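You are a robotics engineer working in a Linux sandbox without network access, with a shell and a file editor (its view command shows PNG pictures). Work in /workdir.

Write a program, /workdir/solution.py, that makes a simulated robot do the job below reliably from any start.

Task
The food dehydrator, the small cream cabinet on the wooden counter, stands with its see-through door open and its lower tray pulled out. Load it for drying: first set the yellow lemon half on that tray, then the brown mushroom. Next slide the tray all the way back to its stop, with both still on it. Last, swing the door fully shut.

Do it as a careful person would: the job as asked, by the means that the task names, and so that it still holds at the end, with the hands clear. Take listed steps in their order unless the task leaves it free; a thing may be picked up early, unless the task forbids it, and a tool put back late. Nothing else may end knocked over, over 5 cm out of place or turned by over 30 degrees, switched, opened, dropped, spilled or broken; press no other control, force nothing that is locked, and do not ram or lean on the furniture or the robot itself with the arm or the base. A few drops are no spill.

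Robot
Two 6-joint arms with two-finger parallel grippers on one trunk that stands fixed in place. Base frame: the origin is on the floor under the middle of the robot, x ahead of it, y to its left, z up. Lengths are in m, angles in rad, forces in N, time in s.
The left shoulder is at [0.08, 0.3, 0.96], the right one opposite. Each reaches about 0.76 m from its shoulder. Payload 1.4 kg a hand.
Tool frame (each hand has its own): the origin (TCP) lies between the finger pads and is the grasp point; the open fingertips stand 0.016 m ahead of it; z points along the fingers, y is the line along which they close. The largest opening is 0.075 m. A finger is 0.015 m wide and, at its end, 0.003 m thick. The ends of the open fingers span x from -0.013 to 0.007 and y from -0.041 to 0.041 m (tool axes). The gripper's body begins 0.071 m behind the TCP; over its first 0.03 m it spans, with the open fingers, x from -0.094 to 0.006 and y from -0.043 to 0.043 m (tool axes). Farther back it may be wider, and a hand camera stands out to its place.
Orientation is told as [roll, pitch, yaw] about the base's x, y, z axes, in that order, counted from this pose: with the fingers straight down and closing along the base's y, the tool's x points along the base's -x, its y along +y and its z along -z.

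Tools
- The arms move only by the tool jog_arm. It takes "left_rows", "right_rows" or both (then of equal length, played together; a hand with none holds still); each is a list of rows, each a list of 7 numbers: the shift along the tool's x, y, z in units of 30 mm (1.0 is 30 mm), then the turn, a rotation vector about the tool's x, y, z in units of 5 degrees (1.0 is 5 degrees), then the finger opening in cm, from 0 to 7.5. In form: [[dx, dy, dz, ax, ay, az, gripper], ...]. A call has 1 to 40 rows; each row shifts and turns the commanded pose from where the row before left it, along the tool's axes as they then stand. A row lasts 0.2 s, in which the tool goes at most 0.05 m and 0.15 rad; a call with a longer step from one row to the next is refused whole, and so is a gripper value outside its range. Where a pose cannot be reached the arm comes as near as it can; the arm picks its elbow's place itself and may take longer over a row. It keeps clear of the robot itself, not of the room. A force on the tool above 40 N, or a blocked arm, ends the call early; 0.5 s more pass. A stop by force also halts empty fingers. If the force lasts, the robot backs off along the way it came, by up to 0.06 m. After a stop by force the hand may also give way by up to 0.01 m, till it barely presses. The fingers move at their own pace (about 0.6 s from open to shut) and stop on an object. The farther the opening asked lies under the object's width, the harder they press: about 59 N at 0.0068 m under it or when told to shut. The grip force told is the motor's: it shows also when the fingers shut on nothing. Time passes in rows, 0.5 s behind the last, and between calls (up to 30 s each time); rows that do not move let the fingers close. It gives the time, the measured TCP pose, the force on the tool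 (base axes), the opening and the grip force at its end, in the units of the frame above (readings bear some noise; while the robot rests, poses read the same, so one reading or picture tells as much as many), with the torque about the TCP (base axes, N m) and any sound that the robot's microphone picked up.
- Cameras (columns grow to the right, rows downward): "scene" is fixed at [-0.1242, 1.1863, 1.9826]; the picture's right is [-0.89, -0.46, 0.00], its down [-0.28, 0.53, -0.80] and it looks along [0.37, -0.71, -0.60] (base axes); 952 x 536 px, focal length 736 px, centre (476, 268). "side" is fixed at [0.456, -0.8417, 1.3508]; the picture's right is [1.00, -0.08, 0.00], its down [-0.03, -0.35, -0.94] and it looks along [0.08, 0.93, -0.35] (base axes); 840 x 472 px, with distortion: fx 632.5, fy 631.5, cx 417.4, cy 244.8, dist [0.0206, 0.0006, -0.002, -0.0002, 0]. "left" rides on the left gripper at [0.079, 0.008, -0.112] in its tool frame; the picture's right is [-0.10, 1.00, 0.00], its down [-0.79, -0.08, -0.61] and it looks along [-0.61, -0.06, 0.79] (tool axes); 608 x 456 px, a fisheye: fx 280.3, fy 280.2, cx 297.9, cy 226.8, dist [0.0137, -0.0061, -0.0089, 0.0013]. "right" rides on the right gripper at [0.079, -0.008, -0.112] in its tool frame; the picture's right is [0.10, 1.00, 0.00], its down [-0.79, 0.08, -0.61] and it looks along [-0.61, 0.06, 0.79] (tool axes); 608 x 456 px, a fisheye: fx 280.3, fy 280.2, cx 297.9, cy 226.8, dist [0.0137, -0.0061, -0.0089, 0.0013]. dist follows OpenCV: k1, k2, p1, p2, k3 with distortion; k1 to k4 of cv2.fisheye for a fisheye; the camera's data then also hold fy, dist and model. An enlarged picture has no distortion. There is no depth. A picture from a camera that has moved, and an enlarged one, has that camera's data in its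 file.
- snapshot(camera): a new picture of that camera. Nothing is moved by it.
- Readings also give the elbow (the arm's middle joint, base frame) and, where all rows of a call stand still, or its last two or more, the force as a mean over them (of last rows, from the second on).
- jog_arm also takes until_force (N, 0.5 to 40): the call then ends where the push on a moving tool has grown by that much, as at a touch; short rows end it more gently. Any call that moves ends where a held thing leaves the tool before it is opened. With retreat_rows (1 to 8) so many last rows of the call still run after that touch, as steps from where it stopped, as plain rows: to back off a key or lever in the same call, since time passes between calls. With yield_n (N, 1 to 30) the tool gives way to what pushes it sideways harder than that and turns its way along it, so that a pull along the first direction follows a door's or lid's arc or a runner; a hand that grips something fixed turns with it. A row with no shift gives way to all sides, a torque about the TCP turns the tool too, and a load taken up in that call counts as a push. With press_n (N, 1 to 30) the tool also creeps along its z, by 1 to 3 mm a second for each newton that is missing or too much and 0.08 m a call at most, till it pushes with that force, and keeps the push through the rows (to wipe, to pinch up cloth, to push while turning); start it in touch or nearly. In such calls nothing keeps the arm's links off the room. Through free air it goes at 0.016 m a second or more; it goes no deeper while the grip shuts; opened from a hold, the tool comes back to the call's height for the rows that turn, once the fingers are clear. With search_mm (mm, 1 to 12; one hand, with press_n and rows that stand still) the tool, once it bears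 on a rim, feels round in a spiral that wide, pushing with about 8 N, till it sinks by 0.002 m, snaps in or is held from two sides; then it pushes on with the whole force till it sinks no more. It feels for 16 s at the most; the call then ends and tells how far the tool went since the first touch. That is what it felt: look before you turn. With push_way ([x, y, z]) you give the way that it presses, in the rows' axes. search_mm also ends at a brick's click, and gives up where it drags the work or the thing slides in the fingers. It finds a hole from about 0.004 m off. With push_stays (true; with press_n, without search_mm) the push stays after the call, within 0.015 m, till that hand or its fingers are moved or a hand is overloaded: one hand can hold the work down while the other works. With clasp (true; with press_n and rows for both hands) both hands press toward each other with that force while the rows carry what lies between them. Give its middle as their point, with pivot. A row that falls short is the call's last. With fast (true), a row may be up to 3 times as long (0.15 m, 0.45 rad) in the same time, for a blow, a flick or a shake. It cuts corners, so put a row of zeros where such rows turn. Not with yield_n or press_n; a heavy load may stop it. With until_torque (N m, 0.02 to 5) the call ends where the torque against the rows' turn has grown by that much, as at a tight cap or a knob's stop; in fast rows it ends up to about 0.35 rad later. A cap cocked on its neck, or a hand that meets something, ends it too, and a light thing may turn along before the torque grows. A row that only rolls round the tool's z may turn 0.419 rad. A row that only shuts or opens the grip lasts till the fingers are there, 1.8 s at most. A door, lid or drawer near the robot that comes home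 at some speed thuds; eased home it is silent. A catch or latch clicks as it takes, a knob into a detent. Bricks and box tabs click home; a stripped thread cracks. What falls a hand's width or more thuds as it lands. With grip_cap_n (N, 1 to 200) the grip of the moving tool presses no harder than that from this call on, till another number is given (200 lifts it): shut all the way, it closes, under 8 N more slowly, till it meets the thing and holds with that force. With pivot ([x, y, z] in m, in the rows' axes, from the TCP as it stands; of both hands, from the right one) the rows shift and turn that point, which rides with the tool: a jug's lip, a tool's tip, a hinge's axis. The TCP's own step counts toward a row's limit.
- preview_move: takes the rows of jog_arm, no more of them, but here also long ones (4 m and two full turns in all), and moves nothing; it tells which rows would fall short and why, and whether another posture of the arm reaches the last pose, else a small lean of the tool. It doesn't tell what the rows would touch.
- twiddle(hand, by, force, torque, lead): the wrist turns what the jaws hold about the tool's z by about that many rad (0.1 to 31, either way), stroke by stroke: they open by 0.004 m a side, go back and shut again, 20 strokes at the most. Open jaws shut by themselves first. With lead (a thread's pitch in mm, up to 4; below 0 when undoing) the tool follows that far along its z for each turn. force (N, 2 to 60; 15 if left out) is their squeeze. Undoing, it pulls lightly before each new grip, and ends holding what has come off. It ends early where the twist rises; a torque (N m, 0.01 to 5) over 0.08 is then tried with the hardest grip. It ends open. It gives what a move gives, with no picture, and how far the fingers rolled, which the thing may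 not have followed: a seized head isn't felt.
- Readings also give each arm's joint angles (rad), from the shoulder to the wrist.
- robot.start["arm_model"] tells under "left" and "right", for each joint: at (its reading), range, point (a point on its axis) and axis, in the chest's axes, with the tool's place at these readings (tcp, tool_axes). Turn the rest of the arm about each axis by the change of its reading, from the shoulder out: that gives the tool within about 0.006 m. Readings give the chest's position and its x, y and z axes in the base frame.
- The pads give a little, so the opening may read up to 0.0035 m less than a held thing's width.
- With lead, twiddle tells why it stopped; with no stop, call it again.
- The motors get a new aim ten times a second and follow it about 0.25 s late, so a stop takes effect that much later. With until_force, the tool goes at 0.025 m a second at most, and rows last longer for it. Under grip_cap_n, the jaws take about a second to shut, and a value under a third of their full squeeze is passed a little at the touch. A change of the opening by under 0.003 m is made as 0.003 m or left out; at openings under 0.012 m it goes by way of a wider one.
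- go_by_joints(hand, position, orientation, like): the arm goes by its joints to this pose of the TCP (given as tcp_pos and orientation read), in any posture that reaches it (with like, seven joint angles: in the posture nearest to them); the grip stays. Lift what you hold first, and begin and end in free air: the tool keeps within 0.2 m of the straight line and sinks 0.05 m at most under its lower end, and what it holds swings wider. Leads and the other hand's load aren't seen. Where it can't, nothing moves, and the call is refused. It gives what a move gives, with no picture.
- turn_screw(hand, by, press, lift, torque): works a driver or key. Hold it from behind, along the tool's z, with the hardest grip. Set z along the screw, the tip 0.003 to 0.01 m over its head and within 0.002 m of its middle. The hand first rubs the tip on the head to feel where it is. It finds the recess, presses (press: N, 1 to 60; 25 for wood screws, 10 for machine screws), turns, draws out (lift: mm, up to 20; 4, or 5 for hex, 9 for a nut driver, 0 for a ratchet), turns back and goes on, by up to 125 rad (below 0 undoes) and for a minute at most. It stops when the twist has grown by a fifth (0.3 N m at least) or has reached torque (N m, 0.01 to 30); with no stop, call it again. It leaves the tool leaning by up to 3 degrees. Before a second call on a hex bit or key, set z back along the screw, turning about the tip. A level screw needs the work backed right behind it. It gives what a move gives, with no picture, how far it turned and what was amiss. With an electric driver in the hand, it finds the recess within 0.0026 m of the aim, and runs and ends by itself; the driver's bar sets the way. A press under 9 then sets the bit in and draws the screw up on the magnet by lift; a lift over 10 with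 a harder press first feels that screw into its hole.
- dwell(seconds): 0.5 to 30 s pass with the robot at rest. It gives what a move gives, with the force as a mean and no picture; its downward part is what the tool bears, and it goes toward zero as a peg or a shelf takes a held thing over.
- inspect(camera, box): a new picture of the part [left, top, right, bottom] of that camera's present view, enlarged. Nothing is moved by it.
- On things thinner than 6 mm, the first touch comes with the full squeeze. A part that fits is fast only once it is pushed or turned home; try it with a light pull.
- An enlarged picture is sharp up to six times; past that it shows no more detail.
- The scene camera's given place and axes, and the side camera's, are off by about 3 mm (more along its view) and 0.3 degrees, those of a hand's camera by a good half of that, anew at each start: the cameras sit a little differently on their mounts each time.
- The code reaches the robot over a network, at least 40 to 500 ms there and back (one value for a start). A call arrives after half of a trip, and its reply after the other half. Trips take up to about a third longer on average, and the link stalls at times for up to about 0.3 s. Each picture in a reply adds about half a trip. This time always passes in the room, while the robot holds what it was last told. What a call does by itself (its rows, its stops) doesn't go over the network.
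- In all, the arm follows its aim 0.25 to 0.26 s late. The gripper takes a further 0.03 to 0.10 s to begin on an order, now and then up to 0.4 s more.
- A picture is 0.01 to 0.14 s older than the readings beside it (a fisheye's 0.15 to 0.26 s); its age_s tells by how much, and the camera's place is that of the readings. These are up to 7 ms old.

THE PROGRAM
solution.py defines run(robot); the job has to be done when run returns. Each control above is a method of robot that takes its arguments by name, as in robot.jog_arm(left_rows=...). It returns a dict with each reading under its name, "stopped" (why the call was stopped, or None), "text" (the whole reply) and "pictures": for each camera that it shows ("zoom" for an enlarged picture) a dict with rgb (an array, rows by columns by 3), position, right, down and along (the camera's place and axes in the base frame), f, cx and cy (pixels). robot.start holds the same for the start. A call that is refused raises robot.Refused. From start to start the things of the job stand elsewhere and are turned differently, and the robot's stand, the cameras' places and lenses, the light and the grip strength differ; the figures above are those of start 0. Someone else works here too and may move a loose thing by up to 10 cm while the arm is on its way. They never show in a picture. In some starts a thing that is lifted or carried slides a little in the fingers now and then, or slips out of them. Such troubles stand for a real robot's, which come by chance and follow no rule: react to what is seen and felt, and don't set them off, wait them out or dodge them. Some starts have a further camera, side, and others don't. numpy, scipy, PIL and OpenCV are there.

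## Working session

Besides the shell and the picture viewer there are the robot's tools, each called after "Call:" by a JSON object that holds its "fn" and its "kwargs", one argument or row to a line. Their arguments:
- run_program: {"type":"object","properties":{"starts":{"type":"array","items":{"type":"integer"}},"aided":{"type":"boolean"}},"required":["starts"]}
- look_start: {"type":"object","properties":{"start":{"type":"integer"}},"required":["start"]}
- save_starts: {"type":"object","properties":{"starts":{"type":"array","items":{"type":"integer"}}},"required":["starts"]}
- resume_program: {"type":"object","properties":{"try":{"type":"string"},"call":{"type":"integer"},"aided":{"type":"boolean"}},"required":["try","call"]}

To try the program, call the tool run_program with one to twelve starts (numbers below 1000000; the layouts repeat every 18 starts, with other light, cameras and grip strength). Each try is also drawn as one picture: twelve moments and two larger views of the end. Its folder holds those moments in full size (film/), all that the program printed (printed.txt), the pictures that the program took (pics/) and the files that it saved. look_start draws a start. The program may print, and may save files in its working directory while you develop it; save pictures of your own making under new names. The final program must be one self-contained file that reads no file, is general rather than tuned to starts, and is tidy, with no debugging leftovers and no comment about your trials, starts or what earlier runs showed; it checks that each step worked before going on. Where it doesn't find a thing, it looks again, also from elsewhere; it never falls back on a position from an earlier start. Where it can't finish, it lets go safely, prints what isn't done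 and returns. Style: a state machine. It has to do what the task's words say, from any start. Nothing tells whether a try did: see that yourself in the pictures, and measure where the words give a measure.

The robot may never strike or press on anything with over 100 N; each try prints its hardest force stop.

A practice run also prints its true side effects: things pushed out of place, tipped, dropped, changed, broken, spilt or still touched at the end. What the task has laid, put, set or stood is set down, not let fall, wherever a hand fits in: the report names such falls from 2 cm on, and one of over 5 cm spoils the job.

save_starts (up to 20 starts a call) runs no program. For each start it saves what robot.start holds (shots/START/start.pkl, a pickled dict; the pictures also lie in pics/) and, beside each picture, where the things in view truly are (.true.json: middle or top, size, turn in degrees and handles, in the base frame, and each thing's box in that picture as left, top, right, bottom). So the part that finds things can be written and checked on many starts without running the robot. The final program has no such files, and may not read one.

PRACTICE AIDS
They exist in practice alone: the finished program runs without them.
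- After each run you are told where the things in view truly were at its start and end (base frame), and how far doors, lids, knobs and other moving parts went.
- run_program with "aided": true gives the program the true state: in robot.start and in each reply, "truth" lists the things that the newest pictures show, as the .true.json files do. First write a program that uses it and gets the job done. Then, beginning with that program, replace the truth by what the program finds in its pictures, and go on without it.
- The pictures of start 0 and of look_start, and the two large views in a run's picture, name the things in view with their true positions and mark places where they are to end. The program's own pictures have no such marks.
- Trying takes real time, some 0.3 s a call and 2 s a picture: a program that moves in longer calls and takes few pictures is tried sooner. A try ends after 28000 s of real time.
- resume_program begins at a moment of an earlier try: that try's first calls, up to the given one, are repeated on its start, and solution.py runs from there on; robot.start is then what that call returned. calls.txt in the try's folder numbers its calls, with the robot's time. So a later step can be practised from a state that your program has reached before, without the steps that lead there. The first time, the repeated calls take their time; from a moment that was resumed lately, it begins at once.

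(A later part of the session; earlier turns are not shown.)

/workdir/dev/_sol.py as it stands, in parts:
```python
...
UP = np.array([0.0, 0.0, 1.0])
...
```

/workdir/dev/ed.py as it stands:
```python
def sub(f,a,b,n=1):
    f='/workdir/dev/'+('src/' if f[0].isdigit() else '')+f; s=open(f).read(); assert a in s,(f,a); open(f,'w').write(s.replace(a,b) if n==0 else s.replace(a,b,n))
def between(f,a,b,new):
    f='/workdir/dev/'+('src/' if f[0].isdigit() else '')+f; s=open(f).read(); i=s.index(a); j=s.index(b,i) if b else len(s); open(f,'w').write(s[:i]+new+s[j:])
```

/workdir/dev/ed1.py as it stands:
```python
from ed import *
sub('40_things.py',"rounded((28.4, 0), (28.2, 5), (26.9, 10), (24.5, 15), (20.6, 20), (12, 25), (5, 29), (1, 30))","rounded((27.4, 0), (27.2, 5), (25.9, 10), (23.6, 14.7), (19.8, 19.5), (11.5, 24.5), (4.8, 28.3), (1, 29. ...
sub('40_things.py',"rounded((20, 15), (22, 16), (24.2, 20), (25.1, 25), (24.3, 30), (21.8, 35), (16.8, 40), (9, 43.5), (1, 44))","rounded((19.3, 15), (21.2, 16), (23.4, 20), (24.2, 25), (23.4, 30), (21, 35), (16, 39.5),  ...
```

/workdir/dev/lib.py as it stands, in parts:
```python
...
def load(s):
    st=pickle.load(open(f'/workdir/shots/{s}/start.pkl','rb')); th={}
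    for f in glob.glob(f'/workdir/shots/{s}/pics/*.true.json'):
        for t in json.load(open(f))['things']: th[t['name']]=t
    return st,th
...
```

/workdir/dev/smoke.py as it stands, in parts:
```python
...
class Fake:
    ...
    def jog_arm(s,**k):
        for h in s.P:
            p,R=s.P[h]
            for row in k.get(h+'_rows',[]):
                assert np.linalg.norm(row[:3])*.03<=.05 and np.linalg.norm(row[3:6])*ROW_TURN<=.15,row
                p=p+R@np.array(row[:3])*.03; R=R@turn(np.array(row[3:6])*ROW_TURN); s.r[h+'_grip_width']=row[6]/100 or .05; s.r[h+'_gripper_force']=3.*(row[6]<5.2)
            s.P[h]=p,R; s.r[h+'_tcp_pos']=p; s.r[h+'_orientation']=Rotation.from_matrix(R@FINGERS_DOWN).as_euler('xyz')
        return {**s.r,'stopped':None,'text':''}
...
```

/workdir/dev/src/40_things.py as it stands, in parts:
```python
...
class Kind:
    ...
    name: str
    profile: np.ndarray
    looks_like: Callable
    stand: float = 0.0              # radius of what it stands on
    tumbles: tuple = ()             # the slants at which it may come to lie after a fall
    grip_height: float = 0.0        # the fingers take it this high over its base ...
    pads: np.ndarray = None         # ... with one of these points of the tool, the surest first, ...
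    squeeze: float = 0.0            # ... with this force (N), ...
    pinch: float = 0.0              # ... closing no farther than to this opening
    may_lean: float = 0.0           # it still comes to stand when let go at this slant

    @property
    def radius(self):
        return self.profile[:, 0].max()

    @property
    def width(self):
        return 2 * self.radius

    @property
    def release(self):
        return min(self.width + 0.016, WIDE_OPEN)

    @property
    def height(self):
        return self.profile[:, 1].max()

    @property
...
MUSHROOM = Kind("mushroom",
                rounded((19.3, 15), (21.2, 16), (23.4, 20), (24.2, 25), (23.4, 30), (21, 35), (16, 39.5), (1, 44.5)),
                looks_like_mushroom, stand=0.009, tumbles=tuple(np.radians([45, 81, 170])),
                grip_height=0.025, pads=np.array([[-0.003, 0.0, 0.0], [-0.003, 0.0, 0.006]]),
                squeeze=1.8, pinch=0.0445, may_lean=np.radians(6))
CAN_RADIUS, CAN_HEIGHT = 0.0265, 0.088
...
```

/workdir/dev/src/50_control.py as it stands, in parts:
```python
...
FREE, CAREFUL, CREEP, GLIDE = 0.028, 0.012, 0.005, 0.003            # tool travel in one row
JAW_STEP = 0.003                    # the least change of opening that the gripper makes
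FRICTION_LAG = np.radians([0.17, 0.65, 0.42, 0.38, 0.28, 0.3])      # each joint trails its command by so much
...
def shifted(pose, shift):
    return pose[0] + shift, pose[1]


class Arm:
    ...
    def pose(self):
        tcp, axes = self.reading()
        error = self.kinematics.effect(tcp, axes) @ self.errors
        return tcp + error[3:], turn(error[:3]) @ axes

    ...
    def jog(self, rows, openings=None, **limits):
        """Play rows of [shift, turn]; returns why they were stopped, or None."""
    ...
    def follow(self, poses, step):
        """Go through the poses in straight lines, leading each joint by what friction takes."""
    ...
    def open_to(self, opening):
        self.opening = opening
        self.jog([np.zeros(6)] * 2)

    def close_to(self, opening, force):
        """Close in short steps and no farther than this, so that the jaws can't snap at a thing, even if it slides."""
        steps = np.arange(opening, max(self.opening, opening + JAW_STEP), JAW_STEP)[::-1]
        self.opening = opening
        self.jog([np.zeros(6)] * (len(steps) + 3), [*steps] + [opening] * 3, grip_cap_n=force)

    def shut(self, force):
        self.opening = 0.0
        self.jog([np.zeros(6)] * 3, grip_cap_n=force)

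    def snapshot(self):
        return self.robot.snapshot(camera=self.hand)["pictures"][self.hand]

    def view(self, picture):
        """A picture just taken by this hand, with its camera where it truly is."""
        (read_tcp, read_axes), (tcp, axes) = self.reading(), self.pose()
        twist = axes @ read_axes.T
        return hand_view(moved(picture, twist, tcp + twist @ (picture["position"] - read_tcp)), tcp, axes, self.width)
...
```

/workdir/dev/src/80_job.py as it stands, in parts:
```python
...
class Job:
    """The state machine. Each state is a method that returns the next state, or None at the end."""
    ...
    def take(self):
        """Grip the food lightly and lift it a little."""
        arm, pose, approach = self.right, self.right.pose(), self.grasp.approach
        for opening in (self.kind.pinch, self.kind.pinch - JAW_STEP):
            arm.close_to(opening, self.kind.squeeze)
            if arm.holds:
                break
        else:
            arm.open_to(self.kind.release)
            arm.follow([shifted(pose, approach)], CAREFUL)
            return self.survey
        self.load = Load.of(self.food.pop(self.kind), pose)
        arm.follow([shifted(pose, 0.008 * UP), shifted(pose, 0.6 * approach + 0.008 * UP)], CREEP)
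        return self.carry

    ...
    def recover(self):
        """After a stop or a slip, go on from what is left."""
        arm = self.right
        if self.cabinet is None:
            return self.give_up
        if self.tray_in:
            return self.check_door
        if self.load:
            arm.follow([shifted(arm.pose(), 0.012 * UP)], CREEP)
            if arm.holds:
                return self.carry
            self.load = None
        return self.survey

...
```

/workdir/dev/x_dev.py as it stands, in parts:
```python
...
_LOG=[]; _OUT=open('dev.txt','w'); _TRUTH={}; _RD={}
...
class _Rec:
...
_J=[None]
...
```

```bash
cd /workdir/dev; cat > t_grip2.py <<'EOF'
import sys,pickle,glob,numpy as np
for f in sorted(glob.glob('/workdir/runs/0[12]*_start*/log.pkl')):
    L=pickle.load(open(f,'rb')); out=[]; cur=None; prev=None
    for i,(n,k,r) in enumerate(L):
        if n!='jog_arm' or 'right_rows' not in k: continue
        g=k['right_rows'][-1][6]; s=f"{r['right_grip_width']*1000:.1f}/{r['right_gripper_force']}"+('!' if r['stopped'] else '')
        if k.get('grip_cap_n') and k['grip_cap_n']<3:
            cur=[f"[{prev:.0f}>{k['right_rows'][0][6]*10:.1f}..{g*10:.1f} n{len(k['right_rows'])} c{k['grip_cap_n']}] "+s]; out.append(cur); g0=g
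        elif cur is not None and g==g0 and len(cur)<4 and '!' not in cur[-1]: cur.append(s)
        else: cur=None
        prev=r['right_grip_width']*1000
    if out: print(f.split('/')[-2].replace('start',''),' | '.join(' '.join(c) for c in out))
EOF
python t_grip2.py
```

```text
014_0 [75>0.0..0.0 n3 c1.8] 47.0/0.9 47.0/1.6 47.0/1.6 47.0/1.6
014_1 [75>0.0..0.0 n3 c1.8] 45.2/7.1 45.3/6.5 45.3/6.8 45.3/5.7
014_11 [64>0.0..0.0 n3 c1.8] 48.2/1.9 48.2/1.8 48.2/1.9 48.2/2.4
014_17 [64>0.0..0.0 n3 c1.8] 44.8/15.3 44.9/5.9 44.9/5.9 44.9/5.7
014_23 [75>0.0..0.0 n3 c1.8] 47.3/2.4 47.3/3.0 47.3/2.8 47.3/2.7
014_3 [75>0.0..0.0 n3 c1.8] 45.1/5.9 45.1/6.4 45.1/6.2 45.1/6.2
014_7 [75>0.0..0.0 n3 c1.8] 48.0/1.0 48.0/1.3 48.0/1.1 48.0/1.3
015_10 [74>0.0..0.0 n3 c1.8] 47.8/2.1 47.8/1.7 47.8/2.0 47.8/1.7
015_14 [75>0.0..0.0 n3 c1.8] 44.2/12.6 44.0/5.4 44.0/5.7 44.0/6.2
015_15 [74>0.0..0.0 n3 c1.8] 46.9/2.4 46.9/2.4 46.9/2.1 46.9/2.0
015_26 [75>0.0..0.0 n3 c1.8] 47.3/2.3 47.3/2.3 47.3/3.0 47.3/2.9
015_4 [74>0.0..0.0 n3 c1.8] 47.1/3.5 47.1/3.5 47.1/3.6 47.1/3.6
015_6 [75>0.0..0.0 n3 c1.8] 48.2/1.2 48.2/1.0 31.9/0.0! | [75>0.0..0.0 n3 c1.8] 45.1/1.3 45.1/1.1 45.1/2.0 45.1/1.0
016_19 [74>0.0..0.0 n3 c1.8] 46.8/2.0 46.8/1.7 46.8/1.7 46.8/1.7
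016_20 [75>0.0..0.0 n3 c1.8] 48.2/1.7 48.2/1.1 48.2/1.9 48.2/1.9
016_27 [75>0.0..0.0 n3 c1.8] 48.3/1.6 48.3/1.5 48.3/1.2 48.3/1.0
016_30 [75>0.0..0.0 n3 c1.8] 47.3/3.1 47.3/3.6 47.3/3.0 47.3/2.6
016_31 [75>0.0..0.0 n3 c1.8] 47.6/1.7 47.6/2.2 47.6/2.2 47.6/2.1
016_34 [75>0.0..0.0 n3 c1.8] 48.3/0.9 40.3/14.7 39.3/5.8 39.3/5.5
016_35 [64>0.0..0.0 n3 c1.8] 44.6/5.5 45.6/5.8 45.6/6.0 45.6/5.5
016_41 [75>0.0..0.0 n3 c1.8] 47.4/2.7 47.4/2.9 47.4/2.6 47.4/2.6
022_108 [75>73.5..43.5 n12 c1.8] 45.1/5.9 45.1/5.9 45.1/6.3 45.1/5.8
022_110 [75>73.5..43.5 n12 c1.8] 48.3/1.8 48.3/2.1 43.2/0.1! | [75>73.5..43.5 n12 c1.8] 45.3/1.8 45.3/2.1 45.3/2.1 45.3/1.8
022_111 [74>73.5..43.5 n12 c1.8] 44.9/19.6 42.8/9.8!
022_112 [75>73.5..43.5 n12 c1.8] 46.2/5.8 46.2/6.0 46.2/5.9 46.2/5.6
022_113 [75>73.5..43.5 n12 c1.8] 48.3/1.5 48.3/1.4 48.3/1.3 48.3/0.6
022_114 [75>73.5..43.5 n12 c1.8] 47.3/2.8 47.3/3.2 47.3/3.3 47.3/3.2
022_115 [74>73.5..43.5 n12 c1.8] 47.9/1.7 47.9/1.5 47.9/1.8 47.9/1.6
022_116 [74>73.5..43.5 n12 c1.8] 47.3/3.1 47.3/3.4 47.3/3.3 47.3/3.4
023_109 [75>74.5..44.5 n14 c1.8] 45.8/3.5 45.8/3.5 45.8/3.7 45.8/3.7
023_113 [75>74.5..44.5 n14 c1.8] 47.3/2.5 47.3/2.1 47.3/2.7 47.3/2.2
023_117 [75>74.5..44.5 n14 c1.8] 45.2/3.9!
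023_118 [75>74.5..44.5 n14 c1.8] 48.3/1.4 48.3/1.6 48.3/1.5 48.3/1.1
023_120 [75>74.5..44.5 n14 c1.8] 48.3/2.2 48.3/1.5 48.3/1.3 48.3/1.2
023_121 [75>74.5..44.5 n14 c1.8] 47.5/2.4 47.5/1.6 47.5/1.9 47.5/2.0
023_122 [74>74.5..44.5 n14 c1.8] 47.3/3.2 47.3/3.3 47.3/3.4 47.3/3.2
023_123 [75>74.5..44.5 n14 c1.8] 47.3/3.3 47.3/3.4 47.3/3.6 47.3/3.1
023_124 [75>74.5..44.5 n14 c1.8] 48.3/1.8 48.3/1.2 48.3/1.2 48.3/1.1
023_125 [64>62.5..44.5 n10 c1.8] 47.4/3.0 47.4/3.0 47.4/2.4 47.4/2.8
025_126 [75>74.5..44.5 n14 c1.8] 45.1/5.9 45.1/6.2 45.1/5.7 45.1/6.2
025_127 [75>74.5..44.5 n14 c1.8] 47.3/2.0 47.3/1.7 47.3/1.8 47.3/1.9
025_128 [75>74.5..44.5 n14 c1.8] 47.9/2.9 47.9/3.4 47.9/3.3 47.9/3.4
025_131 [75>74.5..44.5 n14 c1.8] 44.2/2.0!
025_133 [75>74.5..44.5 n14 c1.8] 47.2/1.7 47.2/1.7 47.2/1.9 47.2/1.9
025_134 [75>74.5..44.5 n14 c1.8] 47.5/2.3 47.5/2.2 47.5/2.3 47.5/2.8
025_135 [75>74.5..44.5 n14 c1.8] 48.3/2.0 48.3/1.5 48.3/1.7 45.1/0.1!
025_137 [64>62.5..44.5 n10 c1.8] 46.8/4.4 46.6/3.6 46.6/4.4 46.6/4.2
025_143 [63>62.5..44.5 n10 c1.8] 46.1/5.6 46.1/5.5 46.1/5.7 46.1/5.8
026_144 [75>74.5..44.5 n14 c1.8] 45.4/6.6 45.4/6.0 45.4/6.3 45.4/6.5
026_145 [75>74.5..44.5 n14 c1.8] 45.0/7.2 44.9/0.0! | [75>74.5..44.5 n14 c1.8] 43.8/0.0 | [44>44.5..41.5 n5 c1.8] 41.3/2.0 41.3/1.6 41.3/2.3 41.3/1.5
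026_147 [75>74.5..44.5 n14 c1.8] 47.3/1.6 47.3/1.3 47.3/1.5 47.3/1.8
026_148 [75>74.5..44.5 n14 c1.8] 47.3/3.3 47.3/2.5 47.3/2.8 47.3/2.8
026_149 [75>74.5..44.5 n14 c1.8] 45.2/5.7 45.2/6.0 45.2/5.6 45.2/6.3
026_152 [75>74.5..44.5 n14 c1.8] 47.5/2.8 47.5/2.5 47.5/1.9 47.5/2.5
026_155 [64>62.5..44.5 n10 c1.8] 47.9/1.9 47.9/2.0 47.9/2.0 47.9/2.1
026_159 [75>74.5..44.5 n14 c1.8] 47.3/2.4 47.3/2.7 47.3/2.6 47.3/2.8
026_160 [75>74.5..44.5 n14 c1.8] 48.1/1.2 48.1/2.6 48.1/1.8 48.1/2.1
```

```bash
cd /workdir; printf 'def run(robot):\n    r=robot.dwell(seconds=0.5); print(r["right_grip_width"], r["right_gripper_force"])\n' > solution.py; sed -n '35p;40,41p' runs/026_start149/calls.txt; sed -n '47p' runs/026_start145/calls.txt
```

```text
35 84.0 s jog_arm
40 100.5 s jog_arm
41 102.7 s jog_arm
47 110.1 s jog_arm
```

Call:
{"fn": "resume_program", "kwargs": {
  "try": "026_start149",
  "call": 40
}}

```text
start 149: the program ran to its end; ended at 102 s after 1 calls; force stops 0; side effects: mushroom is still touched; picture: runs/027_start149/film.png
truly, at the start (base frame, m): lemon half middle [0.616, -0.079, 0.915], turned 55.0 degrees; lower dehydrator tray mesh top [0.69, 0.13, 0.943], turned -90.0 degrees; mushroom middle [0.568, -0.248, 0.922], turned 50.0 degrees; lower dehydrator tray middle [0.687, 0.13, 0.943], slid to 0.16 (shut 0.0, open 0.17); dehydrator door middle [0.576, 0.311, 1.0], turned to 108.0 degrees (shut 0.0, open 110.0); empty ginger ale can middle [0.6, -0.335, 0.944], turned -90.0 degrees; empty lemonade can middle [0.61, -0.42, 0.944], turned -90.0 degrees; tumble dryer start button middle [0.501, 0.515, 0.76], slid to -0.0 (shut 0.0, open 0.002); rechargeable battery middle [0.68, -0.55, 0.907], turned -90.0 degrees; tumble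 dryer power button middle [0.501, 0.62, 0.76], slid to -0.0 (shut 0.0, open 0.002); rechargeable battery middle [0.692, -0.59, 0.907], turned -81.0 degrees; rechargeable battery middle [0.68, -0.63, 0.907], turned -72.0 degrees
truly, at the end (base frame, m): lemon half middle [0.62, 0.118, 0.959], turned 71.0 degrees; lower dehydrator tray mesh top [0.69, 0.13, 0.943], turned -90.0 degrees; mushroom middle [0.615, 0.042, 0.974], turned 86.0 degrees; lower dehydrator tray middle [0.687, 0.13, 0.943], slid to 0.16 (shut 0.0, open 0.17); dehydrator door middle [0.576, 0.311, 1.0], turned to 108.0 degrees (shut 0.0, open 110.0); dehydrator dial middle [0.709, 0.04, 1.13], turned to 0.0 degrees (shut 0.0, open 180.0); upper dehydrator tray middle [0.847, 0.13, 1.018], slid to 0.0 (shut 0.0, open 0.17); food dehydrator middle [0.85, 0.13, 1.03], turned -90.0 degrees; tumble dryer start button middle [0.501, 0.515, 0.76], slid to -0.0 (shut 0.0, open 0.002); empty ginger ale can middle [0.6, -0.335, 0.944], turned -90.0 degrees; tumble dryer power button middle [0.501, 0.62, 0.76], slid to -0.0 (shut 0.0, open 0.002); food dehydrator cord middle [1.049, -0.012, 0.933]
truly, parts that move: lower dehydrator tray slides from 0 (shut) to 170 (open) mm: 160 at the start, 160 to 160 on the way, 160 at the end; dehydrator door turns from 0 (shut) to 110 (open) degrees: 108 at the start, 108 to 108 on the way, 108 at the end; tumble dryer start button slides from 0 (shut) to 2 (open) mm: -0 at the start, -0 to -0 on the way, -0 at the end; tumble dryer power button slides from 0 (shut) to 2 (open) mm: -0 at the start, -0 to -0 on the way, -0 at the end; dehydrator dial turns from 0 (shut) to 180 (open) degrees: 0 at the start, 0 to 0 on the way, 0 at the end; upper dehydrator tray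 slides from 0 (shut) to 170 (open) mm: 0 at the start, 0 to 0 on the way, 0 at the end; clothes peg jaw turns from 0 (shut) to 14 (open) degrees: -0 at the start, -0 to -0 on the way, -0 at the end; clothes peg jaw turns from 0 (shut) to 14 (open) degrees: -0 at the start, -0 to -0 on the way, -0 at the end
0.0452 6.0
```

Call:
{"fn": "resume_program", "kwargs": {
  "try": "026_start145",
  "call": 47
}}

```text
start 145: the program ran to its end; ended at 112 s after 1 calls; force stops 0; side effects: mushroom is still touched; picture: runs/028_start145/film.png
truly, at the start (base frame, m): lemon half middle [0.698, -0.176, 0.915], turned 33.0 degrees; lower dehydrator tray mesh top [0.74, -0.02, 0.943], turned -90.0 degrees; mushroom middle [0.59, -0.198, 0.922], turned 121.0 degrees; lower dehydrator tray middle [0.737, -0.02, 0.943], slid to 0.16 (shut 0.0, open 0.17); dehydrator door middle [0.626, 0.161, 1.0], turned to 108.0 degrees (shut 0.0, open 110.0); tumble dryer start button middle [0.551, 0.365, 0.76], slid to -0.0 (shut 0.0, open 0.002); tumble dryer power button middle [0.551, 0.47, 0.76], slid to -0.0 (shut 0.0, open 0.002); empty ginger ale can middle [0.65, -0.343, 0.944], turned -90.0 degrees; empty lemonade can middle [0.66, -0.428, 0.944], turned -90.0 degrees; tumble dryer program dial middle [0.543, 0.625, 0.776], turned to 0.0 degrees (shut 0.0, open 315.0); rechargeable battery middle [0.73, -0.558, 0.907], turned -90.0 degrees
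truly, at the end (base frame, m): lemon half middle [0.673, 0.01, 0.959], turned 20.0 degrees; lower dehydrator tray mesh top [0.74, -0.02, 0.943], turned -90.0 degrees; mushroom middle [0.59, -0.196, 0.922], turned 120.0 degrees; lower dehydrator tray middle [0.737, -0.02, 0.943], slid to 0.16 (shut 0.0, open 0.17); dehydrator door middle [0.626, 0.161, 1.0], turned to 108.0 degrees (shut 0.0, open 110.0); empty ginger ale can middle [0.65, -0.343, 0.944], turned -90.0 degrees; tumble dryer start button middle [0.551, 0.365, 0.76], slid to -0.0 (shut 0.0, open 0.002); empty lemonade can middle [0.66, -0.428, 0.944], turned -90.0 degrees; tumble dryer power button middle [0.551, 0.47, 0.76], slid to -0.0 (shut 0.0, open 0.002); dehydrator dial middle [0.759, -0.11, 1.13], turned to 0.0 degrees (shut 0.0, open 180.0); tumble dryer program dial middle [0.543, 0.625, 0.776], turned to 0.0 degrees (shut 0.0, open 315.0); upper dehydrator tray middle [0.897, -0.02, 1.018], slid to 0.0 (shut 0.0, open 0.17); rechargeable battery middle [0.73, -0.558, 0.907], turned -90.0 degrees; food dehydrator middle [0.9, -0.02, 1.03], turned -90.0 degrees; rechargeable battery middle [0.742, -0.598, 0.907], turned -81.0 degrees
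truly, parts that move: lower dehydrator tray slides from 0 (shut) to 170 (open) mm: 160 at the start, 160 to 160 on the way, 160 at the end; dehydrator door turns from 0 (shut) to 110 (open) degrees: 108 at the start, 108 to 108 on the way, 108 at the end; tumble dryer start button slides from 0 (shut) to 2 (open) mm: -0 at the start, -0 to -0 on the way, -0 at the end; tumble dryer power button slides from 0 (shut) to 2 (open) mm: -0 at the start, -0 to -0 on the way, -0 at the end; tumble dryer program dial turns from 0 (shut) to 315 (open) degrees: 0 at the start, 0 to 0 on the way, 0 at the end; dehydrator dial turns from 0 (shut) to 180 (open) degrees: 0 at the start, 0 to 0 on the way, 0 at the end; upper dehydrator tray slides from 0 (shut) to 170 (open) mm: 0 at the start, 0 to 0 on the way, 0 at the end; clothes peg jaw turns from 0 (shut) to 14 (open) degrees: -0 at the start, -0 to -0 on the way, -0 at the end
0.045 6.9
```

Call:
{"fn": "resume_program", "kwargs": {
  "try": "026_start149",
  "call": 41
}}

```text
start 149: the program ran to its end; ended at 104 s after 1 calls; force stops 0; side effects: mushroom broken; mushroom is still touched; picture: runs/029_start149/film.png
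truly, at the start (base frame, m): lemon half middle [0.616, -0.079, 0.915], turned 55.0 degrees; lower dehydrator tray mesh top [0.69, 0.13, 0.943], turned -90.0 degrees; mushroom middle [0.568, -0.248, 0.922], turned 50.0 degrees; lower dehydrator tray middle [0.687, 0.13, 0.943], slid to 0.16 (shut 0.0, open 0.17); dehydrator door middle [0.576, 0.311, 1.0], turned to 108.0 degrees (shut 0.0, open 110.0); empty ginger ale can middle [0.6, -0.335, 0.944], turned -90.0 degrees; empty lemonade can middle [0.61, -0.42, 0.944], turned -90.0 degrees; tumble dryer start button middle [0.501, 0.515, 0.76], slid to -0.0 (shut 0.0, open 0.002); rechargeable battery middle [0.68, -0.55, 0.907], turned -90.0 degrees; tumble dryer power button middle [0.501, 0.62, 0.76], slid to -0.0 (shut 0.0, open 0.002); rechargeable battery middle [0.692, -0.59, 0.907], turned -81.0 degrees; rechargeable battery middle [0.68, -0.63, 0.907], turned -72.0 degrees
truly, at the end (base frame, m): lemon half middle [0.62, 0.118, 0.959], turned 71.0 degrees; lower dehydrator tray mesh top [0.69, 0.13, 0.943], turned -90.0 degrees; mushroom middle [0.615, 0.043, 0.966], turned 86.0 degrees; lower dehydrator tray middle [0.687, 0.13, 0.943], slid to 0.16 (shut 0.0, open 0.17); dehydrator door middle [0.576, 0.311, 1.0], turned to 108.0 degrees (shut 0.0, open 110.0); dehydrator dial middle [0.709, 0.04, 1.13], turned to 0.0 degrees (shut 0.0, open 180.0); upper dehydrator tray middle [0.847, 0.13, 1.018], slid to 0.0 (shut 0.0, open 0.17); food dehydrator middle [0.85, 0.13, 1.03], turned -90.0 degrees; tumble dryer start button middle [0.501, 0.515, 0.76], slid to -0.0 (shut 0.0, open 0.002); empty ginger ale can middle [0.6, -0.335, 0.944], turned -90.0 degrees; tumble dryer power button middle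 [0.501, 0.62, 0.76], slid to -0.0 (shut 0.0, open 0.002); food dehydrator cord middle [1.049, -0.012, 0.933]
truly, parts that move: lower dehydrator tray slides from 0 (shut) to 170 (open) mm: 160 at the start, 160 to 160 on the way, 160 at the end; dehydrator door turns from 0 (shut) to 110 (open) degrees: 108 at the start, 108 to 108 on the way, 108 at the end; tumble dryer start button slides from 0 (shut) to 2 (open) mm: -0 at the start, -0 to -0 on the way, -0 at the end; tumble dryer power button slides from 0 (shut) to 2 (open) mm: -0 at the start, -0 to -0 on the way, -0 at the end; dehydrator dial turns from 0 (shut) to 180 (open) degrees: 0 at the start, 0 to 0 on the way, 0 at the end; upper dehydrator tray slides from 0 (shut) to 170 (open) mm: 0 at the start, 0 to 0 on the way, 0 at the end
0.0446 0.0
```

Call:
{"fn": "resume_program", "kwargs": {
  "try": "026_start145",
  "call": 48
}}

```text
start 145: the program ran to its end; ended at 114 s after 1 calls; force stops 0; side effects: mushroom broken; picture: runs/030_start145/film.png
truly, at the start (base frame, m): lemon half middle [0.698, -0.176, 0.915], turned 33.0 degrees; lower dehydrator tray mesh top [0.74, -0.02, 0.943], turned -90.0 degrees; mushroom middle [0.59, -0.198, 0.922], turned 121.0 degrees; lower dehydrator tray middle [0.737, -0.02, 0.943], slid to 0.16 (shut 0.0, open 0.17); dehydrator door middle [0.626, 0.161, 1.0], turned to 108.0 degrees (shut 0.0, open 110.0); tumble dryer start button middle [0.551, 0.365, 0.76], slid to -0.0 (shut 0.0, open 0.002); tumble dryer power button middle [0.551, 0.47, 0.76], slid to -0.0 (shut 0.0, open 0.002); empty ginger ale can middle [0.65, -0.343, 0.944], turned -90.0 degrees; empty lemonade can middle [0.66, -0.428, 0.944], turned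 -90.0 degrees; tumble dryer program dial middle [0.543, 0.625, 0.776], turned to 0.0 degrees (shut 0.0, open 315.0); rechargeable battery middle [0.73, -0.558, 0.907], turned -90.0 degrees
truly, at the end (base frame, m): lemon half middle [0.673, 0.01, 0.959], turned 20.0 degrees; lower dehydrator tray mesh top [0.74, -0.02, 0.943], turned -90.0 degrees; mushroom middle [0.575, -0.2, 0.922], turned 120.0 degrees; lower dehydrator tray middle [0.737, -0.02, 0.943], slid to 0.16 (shut 0.0, open 0.17); dehydrator door middle [0.626, 0.161, 1.0], turned to 108.0 degrees (shut 0.0, open 110.0); empty ginger ale can middle [0.65, -0.343, 0.944], turned -90.0 degrees; tumble dryer start button middle [0.551, 0.365, 0.76], slid to -0.0 (shut 0.0, open 0.002); empty lemonade can middle [0.66, -0.428, 0.944], turned -90.0 degrees; tumble dryer power button middle [0.551, 0.47, 0.76], slid to -0.0 (shut 0.0, open 0.002); dehydrator dial middle [0.759, -0.11, 1.13], turned to 0.0 degrees (shut 0.0, open 180.0); tumble dryer program dial middle [0.543, 0.625, 0.776], turned to 0.0 degrees (shut 0.0, open 315.0); upper dehydrator tray middle [0.897, -0.02, 1.018], slid to 0.0 (shut 0.0, open 0.17); rechargeable battery middle [0.73, -0.558, 0.907], turned -90.0 degrees; food dehydrator middle [0.9, -0.02, 1.03], turned -90.0 degrees; rechargeable battery middle [0.742, -0.598, 0.907], turned -81.0 degrees
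truly, parts that move: lower dehydrator tray slides from 0 (shut) to 170 (open) mm: 160 at the start, 160 to 160 on the way, 160 at the end; dehydrator door turns from 0 (shut) to 110 (open) degrees: 108 at the start, 108 to 108 on the way, 108 at the end; tumble dryer start button slides from 0 (shut) to 2 (open) mm: -0 at the start, -0 to -0 on the way, -0 at the end; tumble dryer power button slides from 0 (shut) to 2 (open) mm: -0 at the start, -0 to -0 on the way, -0 at the end; tumble dryer program dial turns from 0 (shut) to 315 (open) degrees: 0 at the start, 0 to 0 on the way, 0 at the end; dehydrator dial turns from 0 (shut) to 180 (open) degrees: 0 at the start, 0 to 0 on the way, 0 at the end; upper dehydrator tray slides from 0 (shut) to 170 (open) mm: 0 at the start, 0 to 0 on the way, 0 at the end
0.0449 0.1
```

```bash
cd /workdir/dev; grep -h "close_to.* 50.0" ../runs/02[356]*/dev.txt | awk '{printf "%s/%s ",$5,$7}'; echo; python - <<'EOF'
from ed import *
sub('50_control.py','''    @property
    def holds(self):
        """Whether the fingers press on something as thick as the food."""
        return self.width > 0.025 and self.readings[f"{self.hand}_gripper_force"] > 0.45
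''','''    @property
    def squeeze(self):
        return self.readings[f"{self.hand}_gripper_force"]

    @property
    def holds(self):
        """Whether the fingers press on something as thick as the food."""
        return self.width > 0.025 and self.squeeze > 0.45
''')
between('50_control.py','    def close_to(','    def shut(','''    def close_to(self, opening, force):
        """Close in short steps and no farther than this, since the cap on the force is often passed at the touch."""
        steps = np.arange(opening, self.opening - JAW_STEP, JAW_STEP)[::-1]
        self.opening = opening
        self.jog([np.zeros(6)] * (len(steps) + 3), [*steps] + [opening] * 3, grip_cap_n=force)

    def grip(self, opening, force):
        """Seek, from this opening on, the one that holds a thing with about this force; returns whether one does."""
        for _ in range(7):
            self.close_to(opening, force)
            if 0.55 * force < self.squeeze < 2.4 * force:
                return True
            opening = self.width - 0.0015 if self.squeeze < force else max(opening, self.width - 0.001) + 0.0007
            self.open_to(opening + 2.5 * JAW_STEP)
        return False

''')
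sub('50_control.py',"JAW_STEP = 0.003                    # the least change of opening that the gripper makes","JAW_STEP = 0.0031                   # smaller changes of the opening aren't made as told")
sub('40_things.py',"pinch=0.0445","pinch=0.0468")
sub('40_things.py',"# ... closing no farther than to this opening","# ... closing at first to this opening")
between('80_job.py','        for opening in (self.kind.pinch','            arm.open_to(self.kind.release)','''        if not arm.grip(self.kind.pinch, self.kind.squeeze):
''')
sub('80_job.py',"""        if self.load:
            arm.follow([shifted(arm.pose(), 0.012 * UP)], CREEP)
""","""        if self.load:
            if not arm.holds:
                arm.close_to(arm.opening - JAW_STEP, self.kind.squeeze)
            arm.follow([shifted(arm.pose(), 0.012 * UP)], CREEP)
""")
EOF
cat > x_grip.py <<'EOF'


# ---- dev: repeated grips where the hand stands
def run(robot):
    rec=_Rec(robot); job=Job(rec); _J[0]=job; arm=job.right; out=[]
    for i in range(24):
        arm.open_to(0.075 if i%2 else 0.0644); arm.jog([np.zeros(6)]*2)
        n=len(_LOG); ok=arm.grip(MUSHROOM.pinch,MUSHROOM.squeeze)
        out.append('>'.join(f"{r['right_grip_width']*1000:.1f}/{r['right_gripper_force']}" for _,k,r in _LOG[n:] if k.get('grip_cap_n')))
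    arm.open_to(0.075); print(' '.join(out))
EOF
./mk.sh x_dev.py x_grip.py
```

```text
54.2/6.0 54.2/5.6 54.9/3.7 54.4/4.0 55.0/4.9 54.3/5.8 54.4/5.3 54.6/3.8 54.9/3.9 54.0/8.7 54.8/4.0 53.8/8.5 54.2/6.3 55.1/3.9 54.8/4.5 55.1/4.8 53.5/6.1 55.3/3.3 54.2/6.8 53.9/3.6 54.4/6.2 54.8/3.8 53.7/4.0 55.0/4.9 54.7/6.6 54.2/6.0 54.1/4.9 54.0/5.0 54.0/4.5 54.3/4.6 54.9/5.2 54.2/5.4 53.8/4.7 
built
```

Call:
{"fn": "resume_program", "kwargs": {
  "try": "026_start149",
  "call": 34
}}

```text
start 149: the program ran to its end; ended at 656 s after 372 calls; force stops 0; side effects: none; picture: runs/031_start149/film.png
truly, at the start (base frame, m): lemon half middle [0.616, -0.079, 0.915], turned 55.0 degrees; lower dehydrator tray mesh top [0.69, 0.13, 0.943], turned -90.0 degrees; mushroom middle [0.568, -0.248, 0.922], turned 50.0 degrees; lower dehydrator tray middle [0.687, 0.13, 0.943], slid to 0.16 (shut 0.0, open 0.17); dehydrator door middle [0.576, 0.311, 1.0], turned to 108.0 degrees (shut 0.0, open 110.0); empty ginger ale can middle [0.6, -0.335, 0.944], turned -90.0 degrees; empty lemonade can middle [0.61, -0.42, 0.944], turned -90.0 degrees; tumble dryer start button middle [0.501, 0.515, 0.76], slid to -0.0 (shut 0.0, open 0.002); rechargeable battery middle [0.68, -0.55, 0.907], turned -90.0 degrees; tumble dryer power button middle [0.501, 0.62, 0.76], slid to -0.0 (shut 0.0, open 0.002); rechargeable battery middle [0.692, -0.59, 0.907], turned -81.0 degrees; rechargeable battery middle [0.68, -0.63, 0.907], turned -72.0 degrees
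truly, at the end (base frame, m): lemon half middle [0.62, 0.118, 0.959], turned 71.0 degrees; lower dehydrator tray mesh top [0.69, 0.13, 0.943], turned -90.0 degrees; mushroom middle [0.639, -0.275, 0.921], turned 83.0 degrees; lower dehydrator tray middle [0.687, 0.13, 0.943], slid to 0.16 (shut 0.0, open 0.17); dehydrator door middle [0.576, 0.311, 1.0], turned to 108.0 degrees (shut 0.0, open 110.0); empty ginger ale can middle [0.6, -0.335, 0.944], turned -90.0 degrees; empty lemonade can middle [0.61, -0.42, 0.944], turned -90.0 degrees; tumble dryer start button middle [0.501, 0.515, 0.76], slid to -0.0 (shut 0.0, open 0.002); rechargeable battery middle [0.68, -0.55, 0.907], turned -90.0 degrees; rechargeable battery middle [0.692, -0.59, 0.907], turned -81.0 degrees; charger switch middle [0.808, -0.55, 0.927], turned to -7.0 degrees (shut -7.0, open 7.0); dehydrator dial middle [0.709, 0.04, 1.13], turned to 0.0 degrees (shut 0.0, open 180.0); battery charger middle [0.845, -0.52, 0.915], turned -90.0 degrees; tumble dryer power button middle [0.501, 0.62, 0.76], slid to -0.0 (shut 0.0, open 0.002); rechargeable battery middle [0.68, -0.63, 0.907], turned -72.0 degrees; left charger contact middle [0.882, -0.495, 0.931], slid to -0.0 (shut 0.0, open 0.007)
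truly, parts that move: lower dehydrator tray slides from 0 (shut) to 170 (open) mm: 160 at the start, 160 to 160 on the way, 160 at the end; dehydrator door turns from 0 (shut) to 110 (open) degrees: 108 at the start, 108 to 108 on the way, 108 at the end; tumble dryer start button slides from 0 (shut) to 2 (open) mm: -0 at the start, -0 to -0 on the way, -0 at the end; tumble dryer power button slides from 0 (shut) to 2 (open) mm: -0 at the start, -0 to -0 on the way, -0 at the end; dehydrator dial turns from 0 (shut) to 180 (open) degrees: 0 at the start, 0 to 0 on the way, 0 at the end; upper dehydrator tray slides from 0 (shut) to 170 (open) mm: 0 at the start, 0 to 0 on the way, 0 at the end; clothes peg jaw turns from 0 (shut) to 14 (open) degrees: -0 at the start, -0 to -0 on the way, -0 at the end; clothes peg jaw turns from 0 (shut) to 14 (open) degrees: -0 at the start, -0 to -0 on the way, -0 at the end
46.2/3.9 44.9/0.1>42.6/0.1>40.6/0.1>37.6/0.1>34.7/0.0>31.7/0.2>30.7/0.0 45.5/0.1>44.6/0.1>43.6/0.0>42.6/0.1>39.6/0.1>37.6/0.1>36.6/0.1 47.5/0.0>45.5/0.0>42.6/0.0>39.6/0.0>38.6/0.0>37.6/0.0>34.7/0.1 46.5/0.0>44.6/0.1>41.6/0.0>40.6/0.2>37.6/0.1>36.6/0.0>33.7/0.1 47.9/0.2>45.9/0.1>44.9/0.1>41.9/0.1>39.9/0.0>37.0/0.0>34.0/0.1 46.9/0.1>45.9/0.1>42.9/0.1>39.9/0.0>37.0/0.0>36.0/0.0>33.0/0.0 46.9/0.0>43.9/0.1>40.9/0.1>39.9/0.0>38.9/0.1>36.0/0.1>35.0/0.1 45.9/0.0>42.9/0.0>39.9/0.2>37.0/0.0>34.0/0.1>31.0/0.1>28.1/0.1 46.9/0.0>44.6/0.1>43.6/0.0>41.6/0.1>39.6/0.1>38.6/0.1>36.6/0.0 46.5/0.0>43.6/0.0>41.6/0.0>40.6/0.0>37.6/0.0>34.7/0.0>31.7/0.1 46.5/0.0>43.6/0.0>42.6/0.0>41.6/0.1>38.6/0.0>35.6/0.1>32.7/0.0 45.5/0.0>42.6/0.1>39.6/0.0>36.6/0.0>33.7/0.0>32.3/0.0>29.4/0.1 47.5/0.1>46.5/0.0>45.5/0.0>44.6/0.1>43.6/0.0>40.6/0.0>38.6/0.0 46.5/0.1>43.6/0.1>40.6/0.0>39.6/0.0>37.6/0.1>35.6/0.1>34.7/0.0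 47.5/0.1>46.5/0.1>43.6/0.1>40.6/0.0>39.6/0.1>37.6/0.2>35.6/0.1 45.5/0.2>42.6/0.0>40.6/0.2>37.6/0.1>36.6/0.1>33.7/0.0>32.3/0.1 47.9/0.1>46.9/0.1>45.9/0.1>44.9/0.0>43.9/0.1>42.9/0.1>40.9/0.1 45.9/0.1>44.9/0.1>42.9/0.1>39.9/0.0>37.0/0.1>34.0/0.0>31.0/0.1 44.9/0.0>41.6/0.0>38.6/0.1>37.6/0.0>36.6/0.1>35.6/0.1>34.7/0.0 45.5/0.1>43.6/0.0>42.6/0.0>41.6/0.0>40.6/0.1>37.6/0.2>36.6/0.1 44.6/0.0>41.6/0.0>40.6/0.2>37.6/0.0>34.7/0.1>31.7/0.0>30.7/0.1 45.5/0.0>44.6/0.1>43.6/0.0>41.6/0.0>38.6/0.1>36.6/0.1>35.6/0.1 46.5/0.1>45.5/0.0>43.6/0.0>40.6/0.0>37.6/0.0>35.6/0.0>34.7/0.0
```

Call:
{"fn": "resume_program", "kwargs": {
  "try": "026_start145",
  "call": 46
}}

```text
start 145: the program ran to its end; ended at 600 s after 264 calls; force stops 0; side effects: mushroom broken; picture: runs/032_start145/film.png
truly, at the start (base frame, m): lemon half middle [0.698, -0.176, 0.915], turned 33.0 degrees; lower dehydrator tray mesh top [0.74, -0.02, 0.943], turned -90.0 degrees; mushroom middle [0.59, -0.198, 0.922], turned 121.0 degrees; lower dehydrator tray middle [0.737, -0.02, 0.943], slid to 0.16 (shut 0.0, open 0.17); dehydrator door middle [0.626, 0.161, 1.0], turned to 108.0 degrees (shut 0.0, open 110.0); tumble dryer start button middle [0.551, 0.365, 0.76], slid to -0.0 (shut 0.0, open 0.002); tumble dryer power button middle [0.551, 0.47, 0.76], slid to -0.0 (shut 0.0, open 0.002); empty ginger ale can middle [0.65, -0.343, 0.944], turned -90.0 degrees; empty lemonade can middle [0.66, -0.428, 0.944], turned -90.0 degrees; tumble dryer program dial middle [0.543, 0.625, 0.776], turned to 0.0 degrees (shut 0.0, open 315.0); rechargeable battery middle [0.73, -0.558, 0.907], turned -90.0 degrees
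truly, at the end (base frame, m): lemon half middle [0.673, 0.01, 0.959], turned 20.0 degrees; lower dehydrator tray mesh top [0.74, -0.02, 0.943], turned -90.0 degrees; mushroom middle [0.591, -0.195, 0.922], turned 119.0 degrees; lower dehydrator tray middle [0.737, -0.02, 0.943], slid to 0.16 (shut 0.0, open 0.17); dehydrator door middle [0.626, 0.161, 1.0], turned to 108.0 degrees (shut 0.0, open 110.0); empty ginger ale can middle [0.65, -0.343, 0.944], turned -90.0 degrees; tumble dryer start button middle [0.551, 0.365, 0.76], slid to -0.0 (shut 0.0, open 0.002); empty lemonade can middle [0.66, -0.428, 0.944], turned -90.0 degrees; tumble dryer power button middle [0.551, 0.47, 0.76], slid to -0.0 (shut 0.0, open 0.002); dehydrator dial middle [0.759, -0.11, 1.13], turned to 0.0 degrees (shut 0.0, open 180.0); upper dehydrator tray middle [0.897, -0.02, 1.018], slid to 0.0 (shut 0.0, open 0.17); tumble dryer program dial middle [0.543, 0.625, 0.776], turned to 0.0 degrees (shut 0.0, open 315.0); rechargeable battery middle [0.73, -0.558, 0.907], turned -90.0 degrees; food dehydrator middle [0.9, -0.02, 1.03], turned -90.0 degrees; rechargeable battery middle [0.742, -0.598, 0.907], turned -81.0 degrees
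truly, parts that move: lower dehydrator tray slides from 0 (shut) to 170 (open) mm: 160 at the start, 160 to 160 on the way, 160 at the end; dehydrator door turns from 0 (shut) to 110 (open) degrees: 108 at the start, 108 to 108 on the way, 108 at the end; tumble dryer start button slides from 0 (shut) to 2 (open) mm: -0 at the start, -0 to -0 on the way, -0 at the end; tumble dryer power button slides from 0 (shut) to 2 (open) mm: -0 at the start, -0 to -0 on the way, -0 at the end; tumble dryer program dial turns from 0 (shut) to 315 (open) degrees: 0 at the start, 0 to 0 on the way, 0 at the end; dehydrator dial turns from 0 (shut) to 180 (open) degrees: 0 at the start, 0 to 0 on the way, 0 at the end; upper dehydrator tray slides from 0 (shut) to 170 (open) mm: 0 at the start, 0 to 0 on the way, 0 at the end; clothes peg jaw turns from 0 (shut) to 14 (open) degrees: -0 at the start, -0 to -0 on the way, -0 at the end
46.2/3.7 45.7/4.6>45.9/5.6>46.0/0.1>45.1/0.1>42.1/4.3 45.1/0.1>41.3/7.1>43.7/1.2 46.6/0.1>45.6/0.0>43.0/2.5 46.0/0.1>43.3/1.7 45.0/0.0>43.5/0.1>40.6/0.5>39.1/3.0 46.0/0.1>45.1/0.0>42.1/0.0>39.4/2.6 45.0/0.0>43.0/0.1>42.0/0.1>39.4/2.1 46.4/0.0>43.3/0.0>41.4/0.2>37.6/7.4>41.3/0.0>39.4/2.2 46.5/0.0>45.4/0.1>44.5/0.1>43.5/0.1>40.6/0.7>39.9/1.4 45.9/0.1>44.9/0.0>41.8/0.0>38.5/4.2 46.6/0.1>45.6/0.0>44.5/0.0>41.5/0.0>38.5/4.3 45.4/0.0>44.5/0.0>43.5/0.2>42.4/0.1>41.5/0.1>39.8/1.7 44.9/0.1>43.8/0.1>40.8/0.1>38.5/4.3 46.6/0.1>43.7/0.1>42.6/0.0>39.9/1.0 46.9/0.3>43.9/0.0>42.9/0.0>40.0/0.8>39.4/2.6 45.4/0.1>44.5/0.0>43.5/0.0>42.4/0.0>41.5/0.1>38.4/4.9>39.8/1.6 46.6/0.0>45.7/0.0>44.7/0.1>43.7/0.1>42.8/0.2>41.7/0.0>39.1/3.1 46.2/0.1>43.2/0.1>41.3/0.0>37.6/7.4>40.9/0.1>38.5/4.4>39.9/1.6 46.9/0.1>45.9/0.0>42.9/0.1>41.8/0.1>40.0/1.1 45.1/0.2>44.1/0.0>43.0/0.1>42.1/0.1>41.1/0.0>40.0/0.1>39.1/0.0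 45.0/0.1>43.9/0.1>43.0/0.0>40.0/0.0>37.0/1.0 45.1/0.0>44.2/0.0>43.2/0.1>42.1/0.1>41.3/0.0>40.2/0.0>38.2/0.2 45.0/0.0>43.0/0.0>40.9/0.1>37.9/0.2>34.7/8.8>35.5/4.8>38.5/0.1
```

```bash
cd /workdir/dev; cat > x_jaw.py <<'EOF'
def run(robot):
    def go(seq,cap=None,hold=3):
        k={} if cap is None else {'grip_cap_n':cap}
        r=robot.jog_arm(right_rows=[[0]*6+[g/10] for g in list(seq)+[seq[-1]]*hold],**k); return r['right_grip_width']*1000
    for cap in (200,30,1.8):
        for name,pre,seq in (('jump75',[75],[47]),('jump64',[64.4],[47]),('4mm',[51],[47]),('3.2mm',[50.2],[47]),('ramp',[75],[71.8-3.1*i for i in range(9)]),('2mm',[49],[47])):
            out=[]
            for i in range(7):
                go([60],cap,1); a=go(pre,cap,2); out.append(f'{a:.1f}>{go(seq,cap):.1f}')
            print(cap,name,' '.join(out))
EOF
cp x_jaw.py ../solution.py
```

```text
(no output)
```

Call:
{"fn": "resume_program", "kwargs": {
  "try": "026_start145",
  "call": 1
}}

```text
start 145: the program ran to its end; ended at 726 s after 378 calls; force stops 0; side effects: none; picture: runs/033_start145/film.png
truly, at the start (base frame, m): lemon half middle [0.698, -0.176, 0.915], turned 33.0 degrees; lower dehydrator tray mesh top [0.74, -0.02, 0.943], turned -90.0 degrees; mushroom middle [0.59, -0.198, 0.922], turned 121.0 degrees; lower dehydrator tray middle [0.737, -0.02, 0.943], slid to 0.16 (shut 0.0, open 0.17); dehydrator door middle [0.626, 0.161, 1.0], turned to 108.0 degrees (shut 0.0, open 110.0); tumble dryer start button middle [0.551, 0.365, 0.76], slid to -0.0 (shut 0.0, open 0.002); tumble dryer power button middle [0.551, 0.47, 0.76], slid to -0.0 (shut 0.0, open 0.002); empty ginger ale can middle [0.65, -0.343, 0.944], turned -90.0 degrees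; empty lemonade can middle [0.66, -0.428, 0.944], turned -90.0 degrees; tumble dryer program dial middle [0.543, 0.625, 0.776], turned to 0.0 degrees (shut 0.0, open 315.0); rechargeable battery middle [0.73, -0.558, 0.907], turned -90.0 degrees
truly, at the end (base frame, m): lemon half middle [0.698, -0.176, 0.915], turned 33.0 degrees; lower dehydrator tray mesh top [0.74, -0.02, 0.943], turned -90.0 degrees; mushroom middle [0.59, -0.198, 0.922], turned 121.0 degrees; lower dehydrator tray middle [0.737, -0.02, 0.943], slid to 0.16 (shut 0.0, open 0.17); dehydrator door middle [0.626, 0.161, 1.0], turned to 108.0 degrees (shut 0.0, open 110.0); tumble dryer start button middle [0.551, 0.365, 0.76], slid to -0.0 (shut 0.0, open 0.002); tumble dryer power button middle [0.551, 0.47, 0.76], slid to -0.0 (shut 0.0, open 0.002); empty ginger ale can middle [0.65, -0.343, 0.944], turned -90.0 degrees; empty lemonade can middle [0.66, -0.428, 0.944], turned -90.0 degrees; tumble dryer program dial middle [0.543, 0.625, 0.776], turned to 0.0 degrees (shut 0.0, open 315.0); rechargeable battery middle [0.73, -0.558, 0.907], turned -90.0 degrees
truly, parts that move: lower dehydrator tray slides from 0 (shut) to 170 (open) mm: 160 at the start, 160 to 160 on the way, 160 at the end; dehydrator door turns from 0 (shut) to 110 (open) degrees: 108 at the start, 108 to 108 on the way, 108 at the end; tumble dryer start button slides from 0 (shut) to 2 (open) mm: -0 at the start, -0 to -0 on the way, -0 at the end; tumble dryer power button slides from 0 (shut) to 2 (open) mm: -0 at the start, -0 to -0 on the way, -0 at the end; tumble dryer program dial turns from 0 (shut) to 315 (open) degrees: 0 at the start, 0 to 0 on the way, 0 at the end
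200 jump75 75.0>46.9 75.0>46.9 75.0>46.9 75.0>46.9 75.0>46.9 75.0>46.9 75.0>46.9
200 jump64 64.0>46.9 64.0>46.9 64.0>46.9 64.0>46.9 64.0>46.9 64.0>46.9 64.0>46.9
200 4mm 51.0>46.9 51.0>46.9 51.0>46.9 51.0>46.9 51.0>46.9 51.0>46.9 51.0>46.9
200 3.2mm 49.9>46.9 49.9>46.9 49.9>46.9 49.9>46.9 49.9>46.9 49.9>46.9 49.9>46.9
200 ramp 75.0>46.9 75.0>46.9 75.0>46.9 75.0>46.9 75.0>47.3 75.0>47.3 75.0>46.9
200 2mm 49.0>46.0 49.0>46.0 49.0>46.0 49.0>46.0 49.0>46.0 49.0>46.0 49.0>46.0
30 jump75 75.0>46.9 75.0>46.9 75.0>46.9 75.0>46.9 75.0>46.9 75.0>46.9 75.0>46.9
30 jump64 64.0>46.0 64.0>46.0 64.0>47.3 64.2>46.0 64.0>46.0 64.0>46.0 64.0>46.0
30 4mm 51.2>47.1 51.2>47.1 51.2>47.1 51.2>47.1 51.2>47.1 51.2>47.1 51.2>47.1
30 3.2mm 50.1>47.1 50.1>47.1 50.1>47.1 50.1>47.1 50.1>47.1 50.1>47.1 50.1>47.1
30 ramp 75.0>46.9 75.0>46.9 75.0>46.9 75.0>47.3 75.0>47.3 75.0>47.3 75.0>46.9
30 2mm 49.9>46.9 49.9>46.9 49.9>46.9 49.9>46.9 49.9>46.9 49.9>46.9 49.9>46.9
1.8 jump75 75.0>46.9 75.0>45.0 75.0>46.9 75.0>46.9 75.0>45.0 75.0>45.0 75.0>46.9
1.8 jump64 64.0>46.0 64.0>45.0 64.0>45.0 64.0>46.0 64.0>46.0 64.0>46.0 64.0>46.0
1.8 4mm 49.9>46.9 51.0>46.9 49.9>46.0 49.9>46.0 51.0>46.9 49.9>46.0 49.9>46.0
1.8 3.2mm 49.9>46.0 48.0>47.5 49.9>46.0 49.9>46.0 49.9>46.0 49.9>46.0 49.9>46.9
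1.8 ramp 75.0>45.0 75.0>46.9 75.0>46.9 75.0>45.0 75.0>45.0 75.0>45.0 75.0>45.0
1.8 2mm 46.9>46.8 46.8>46.8 46.8>46.8 47.9>47.9 46.8>46.8 46.8>46.8 46.8>46.8
```

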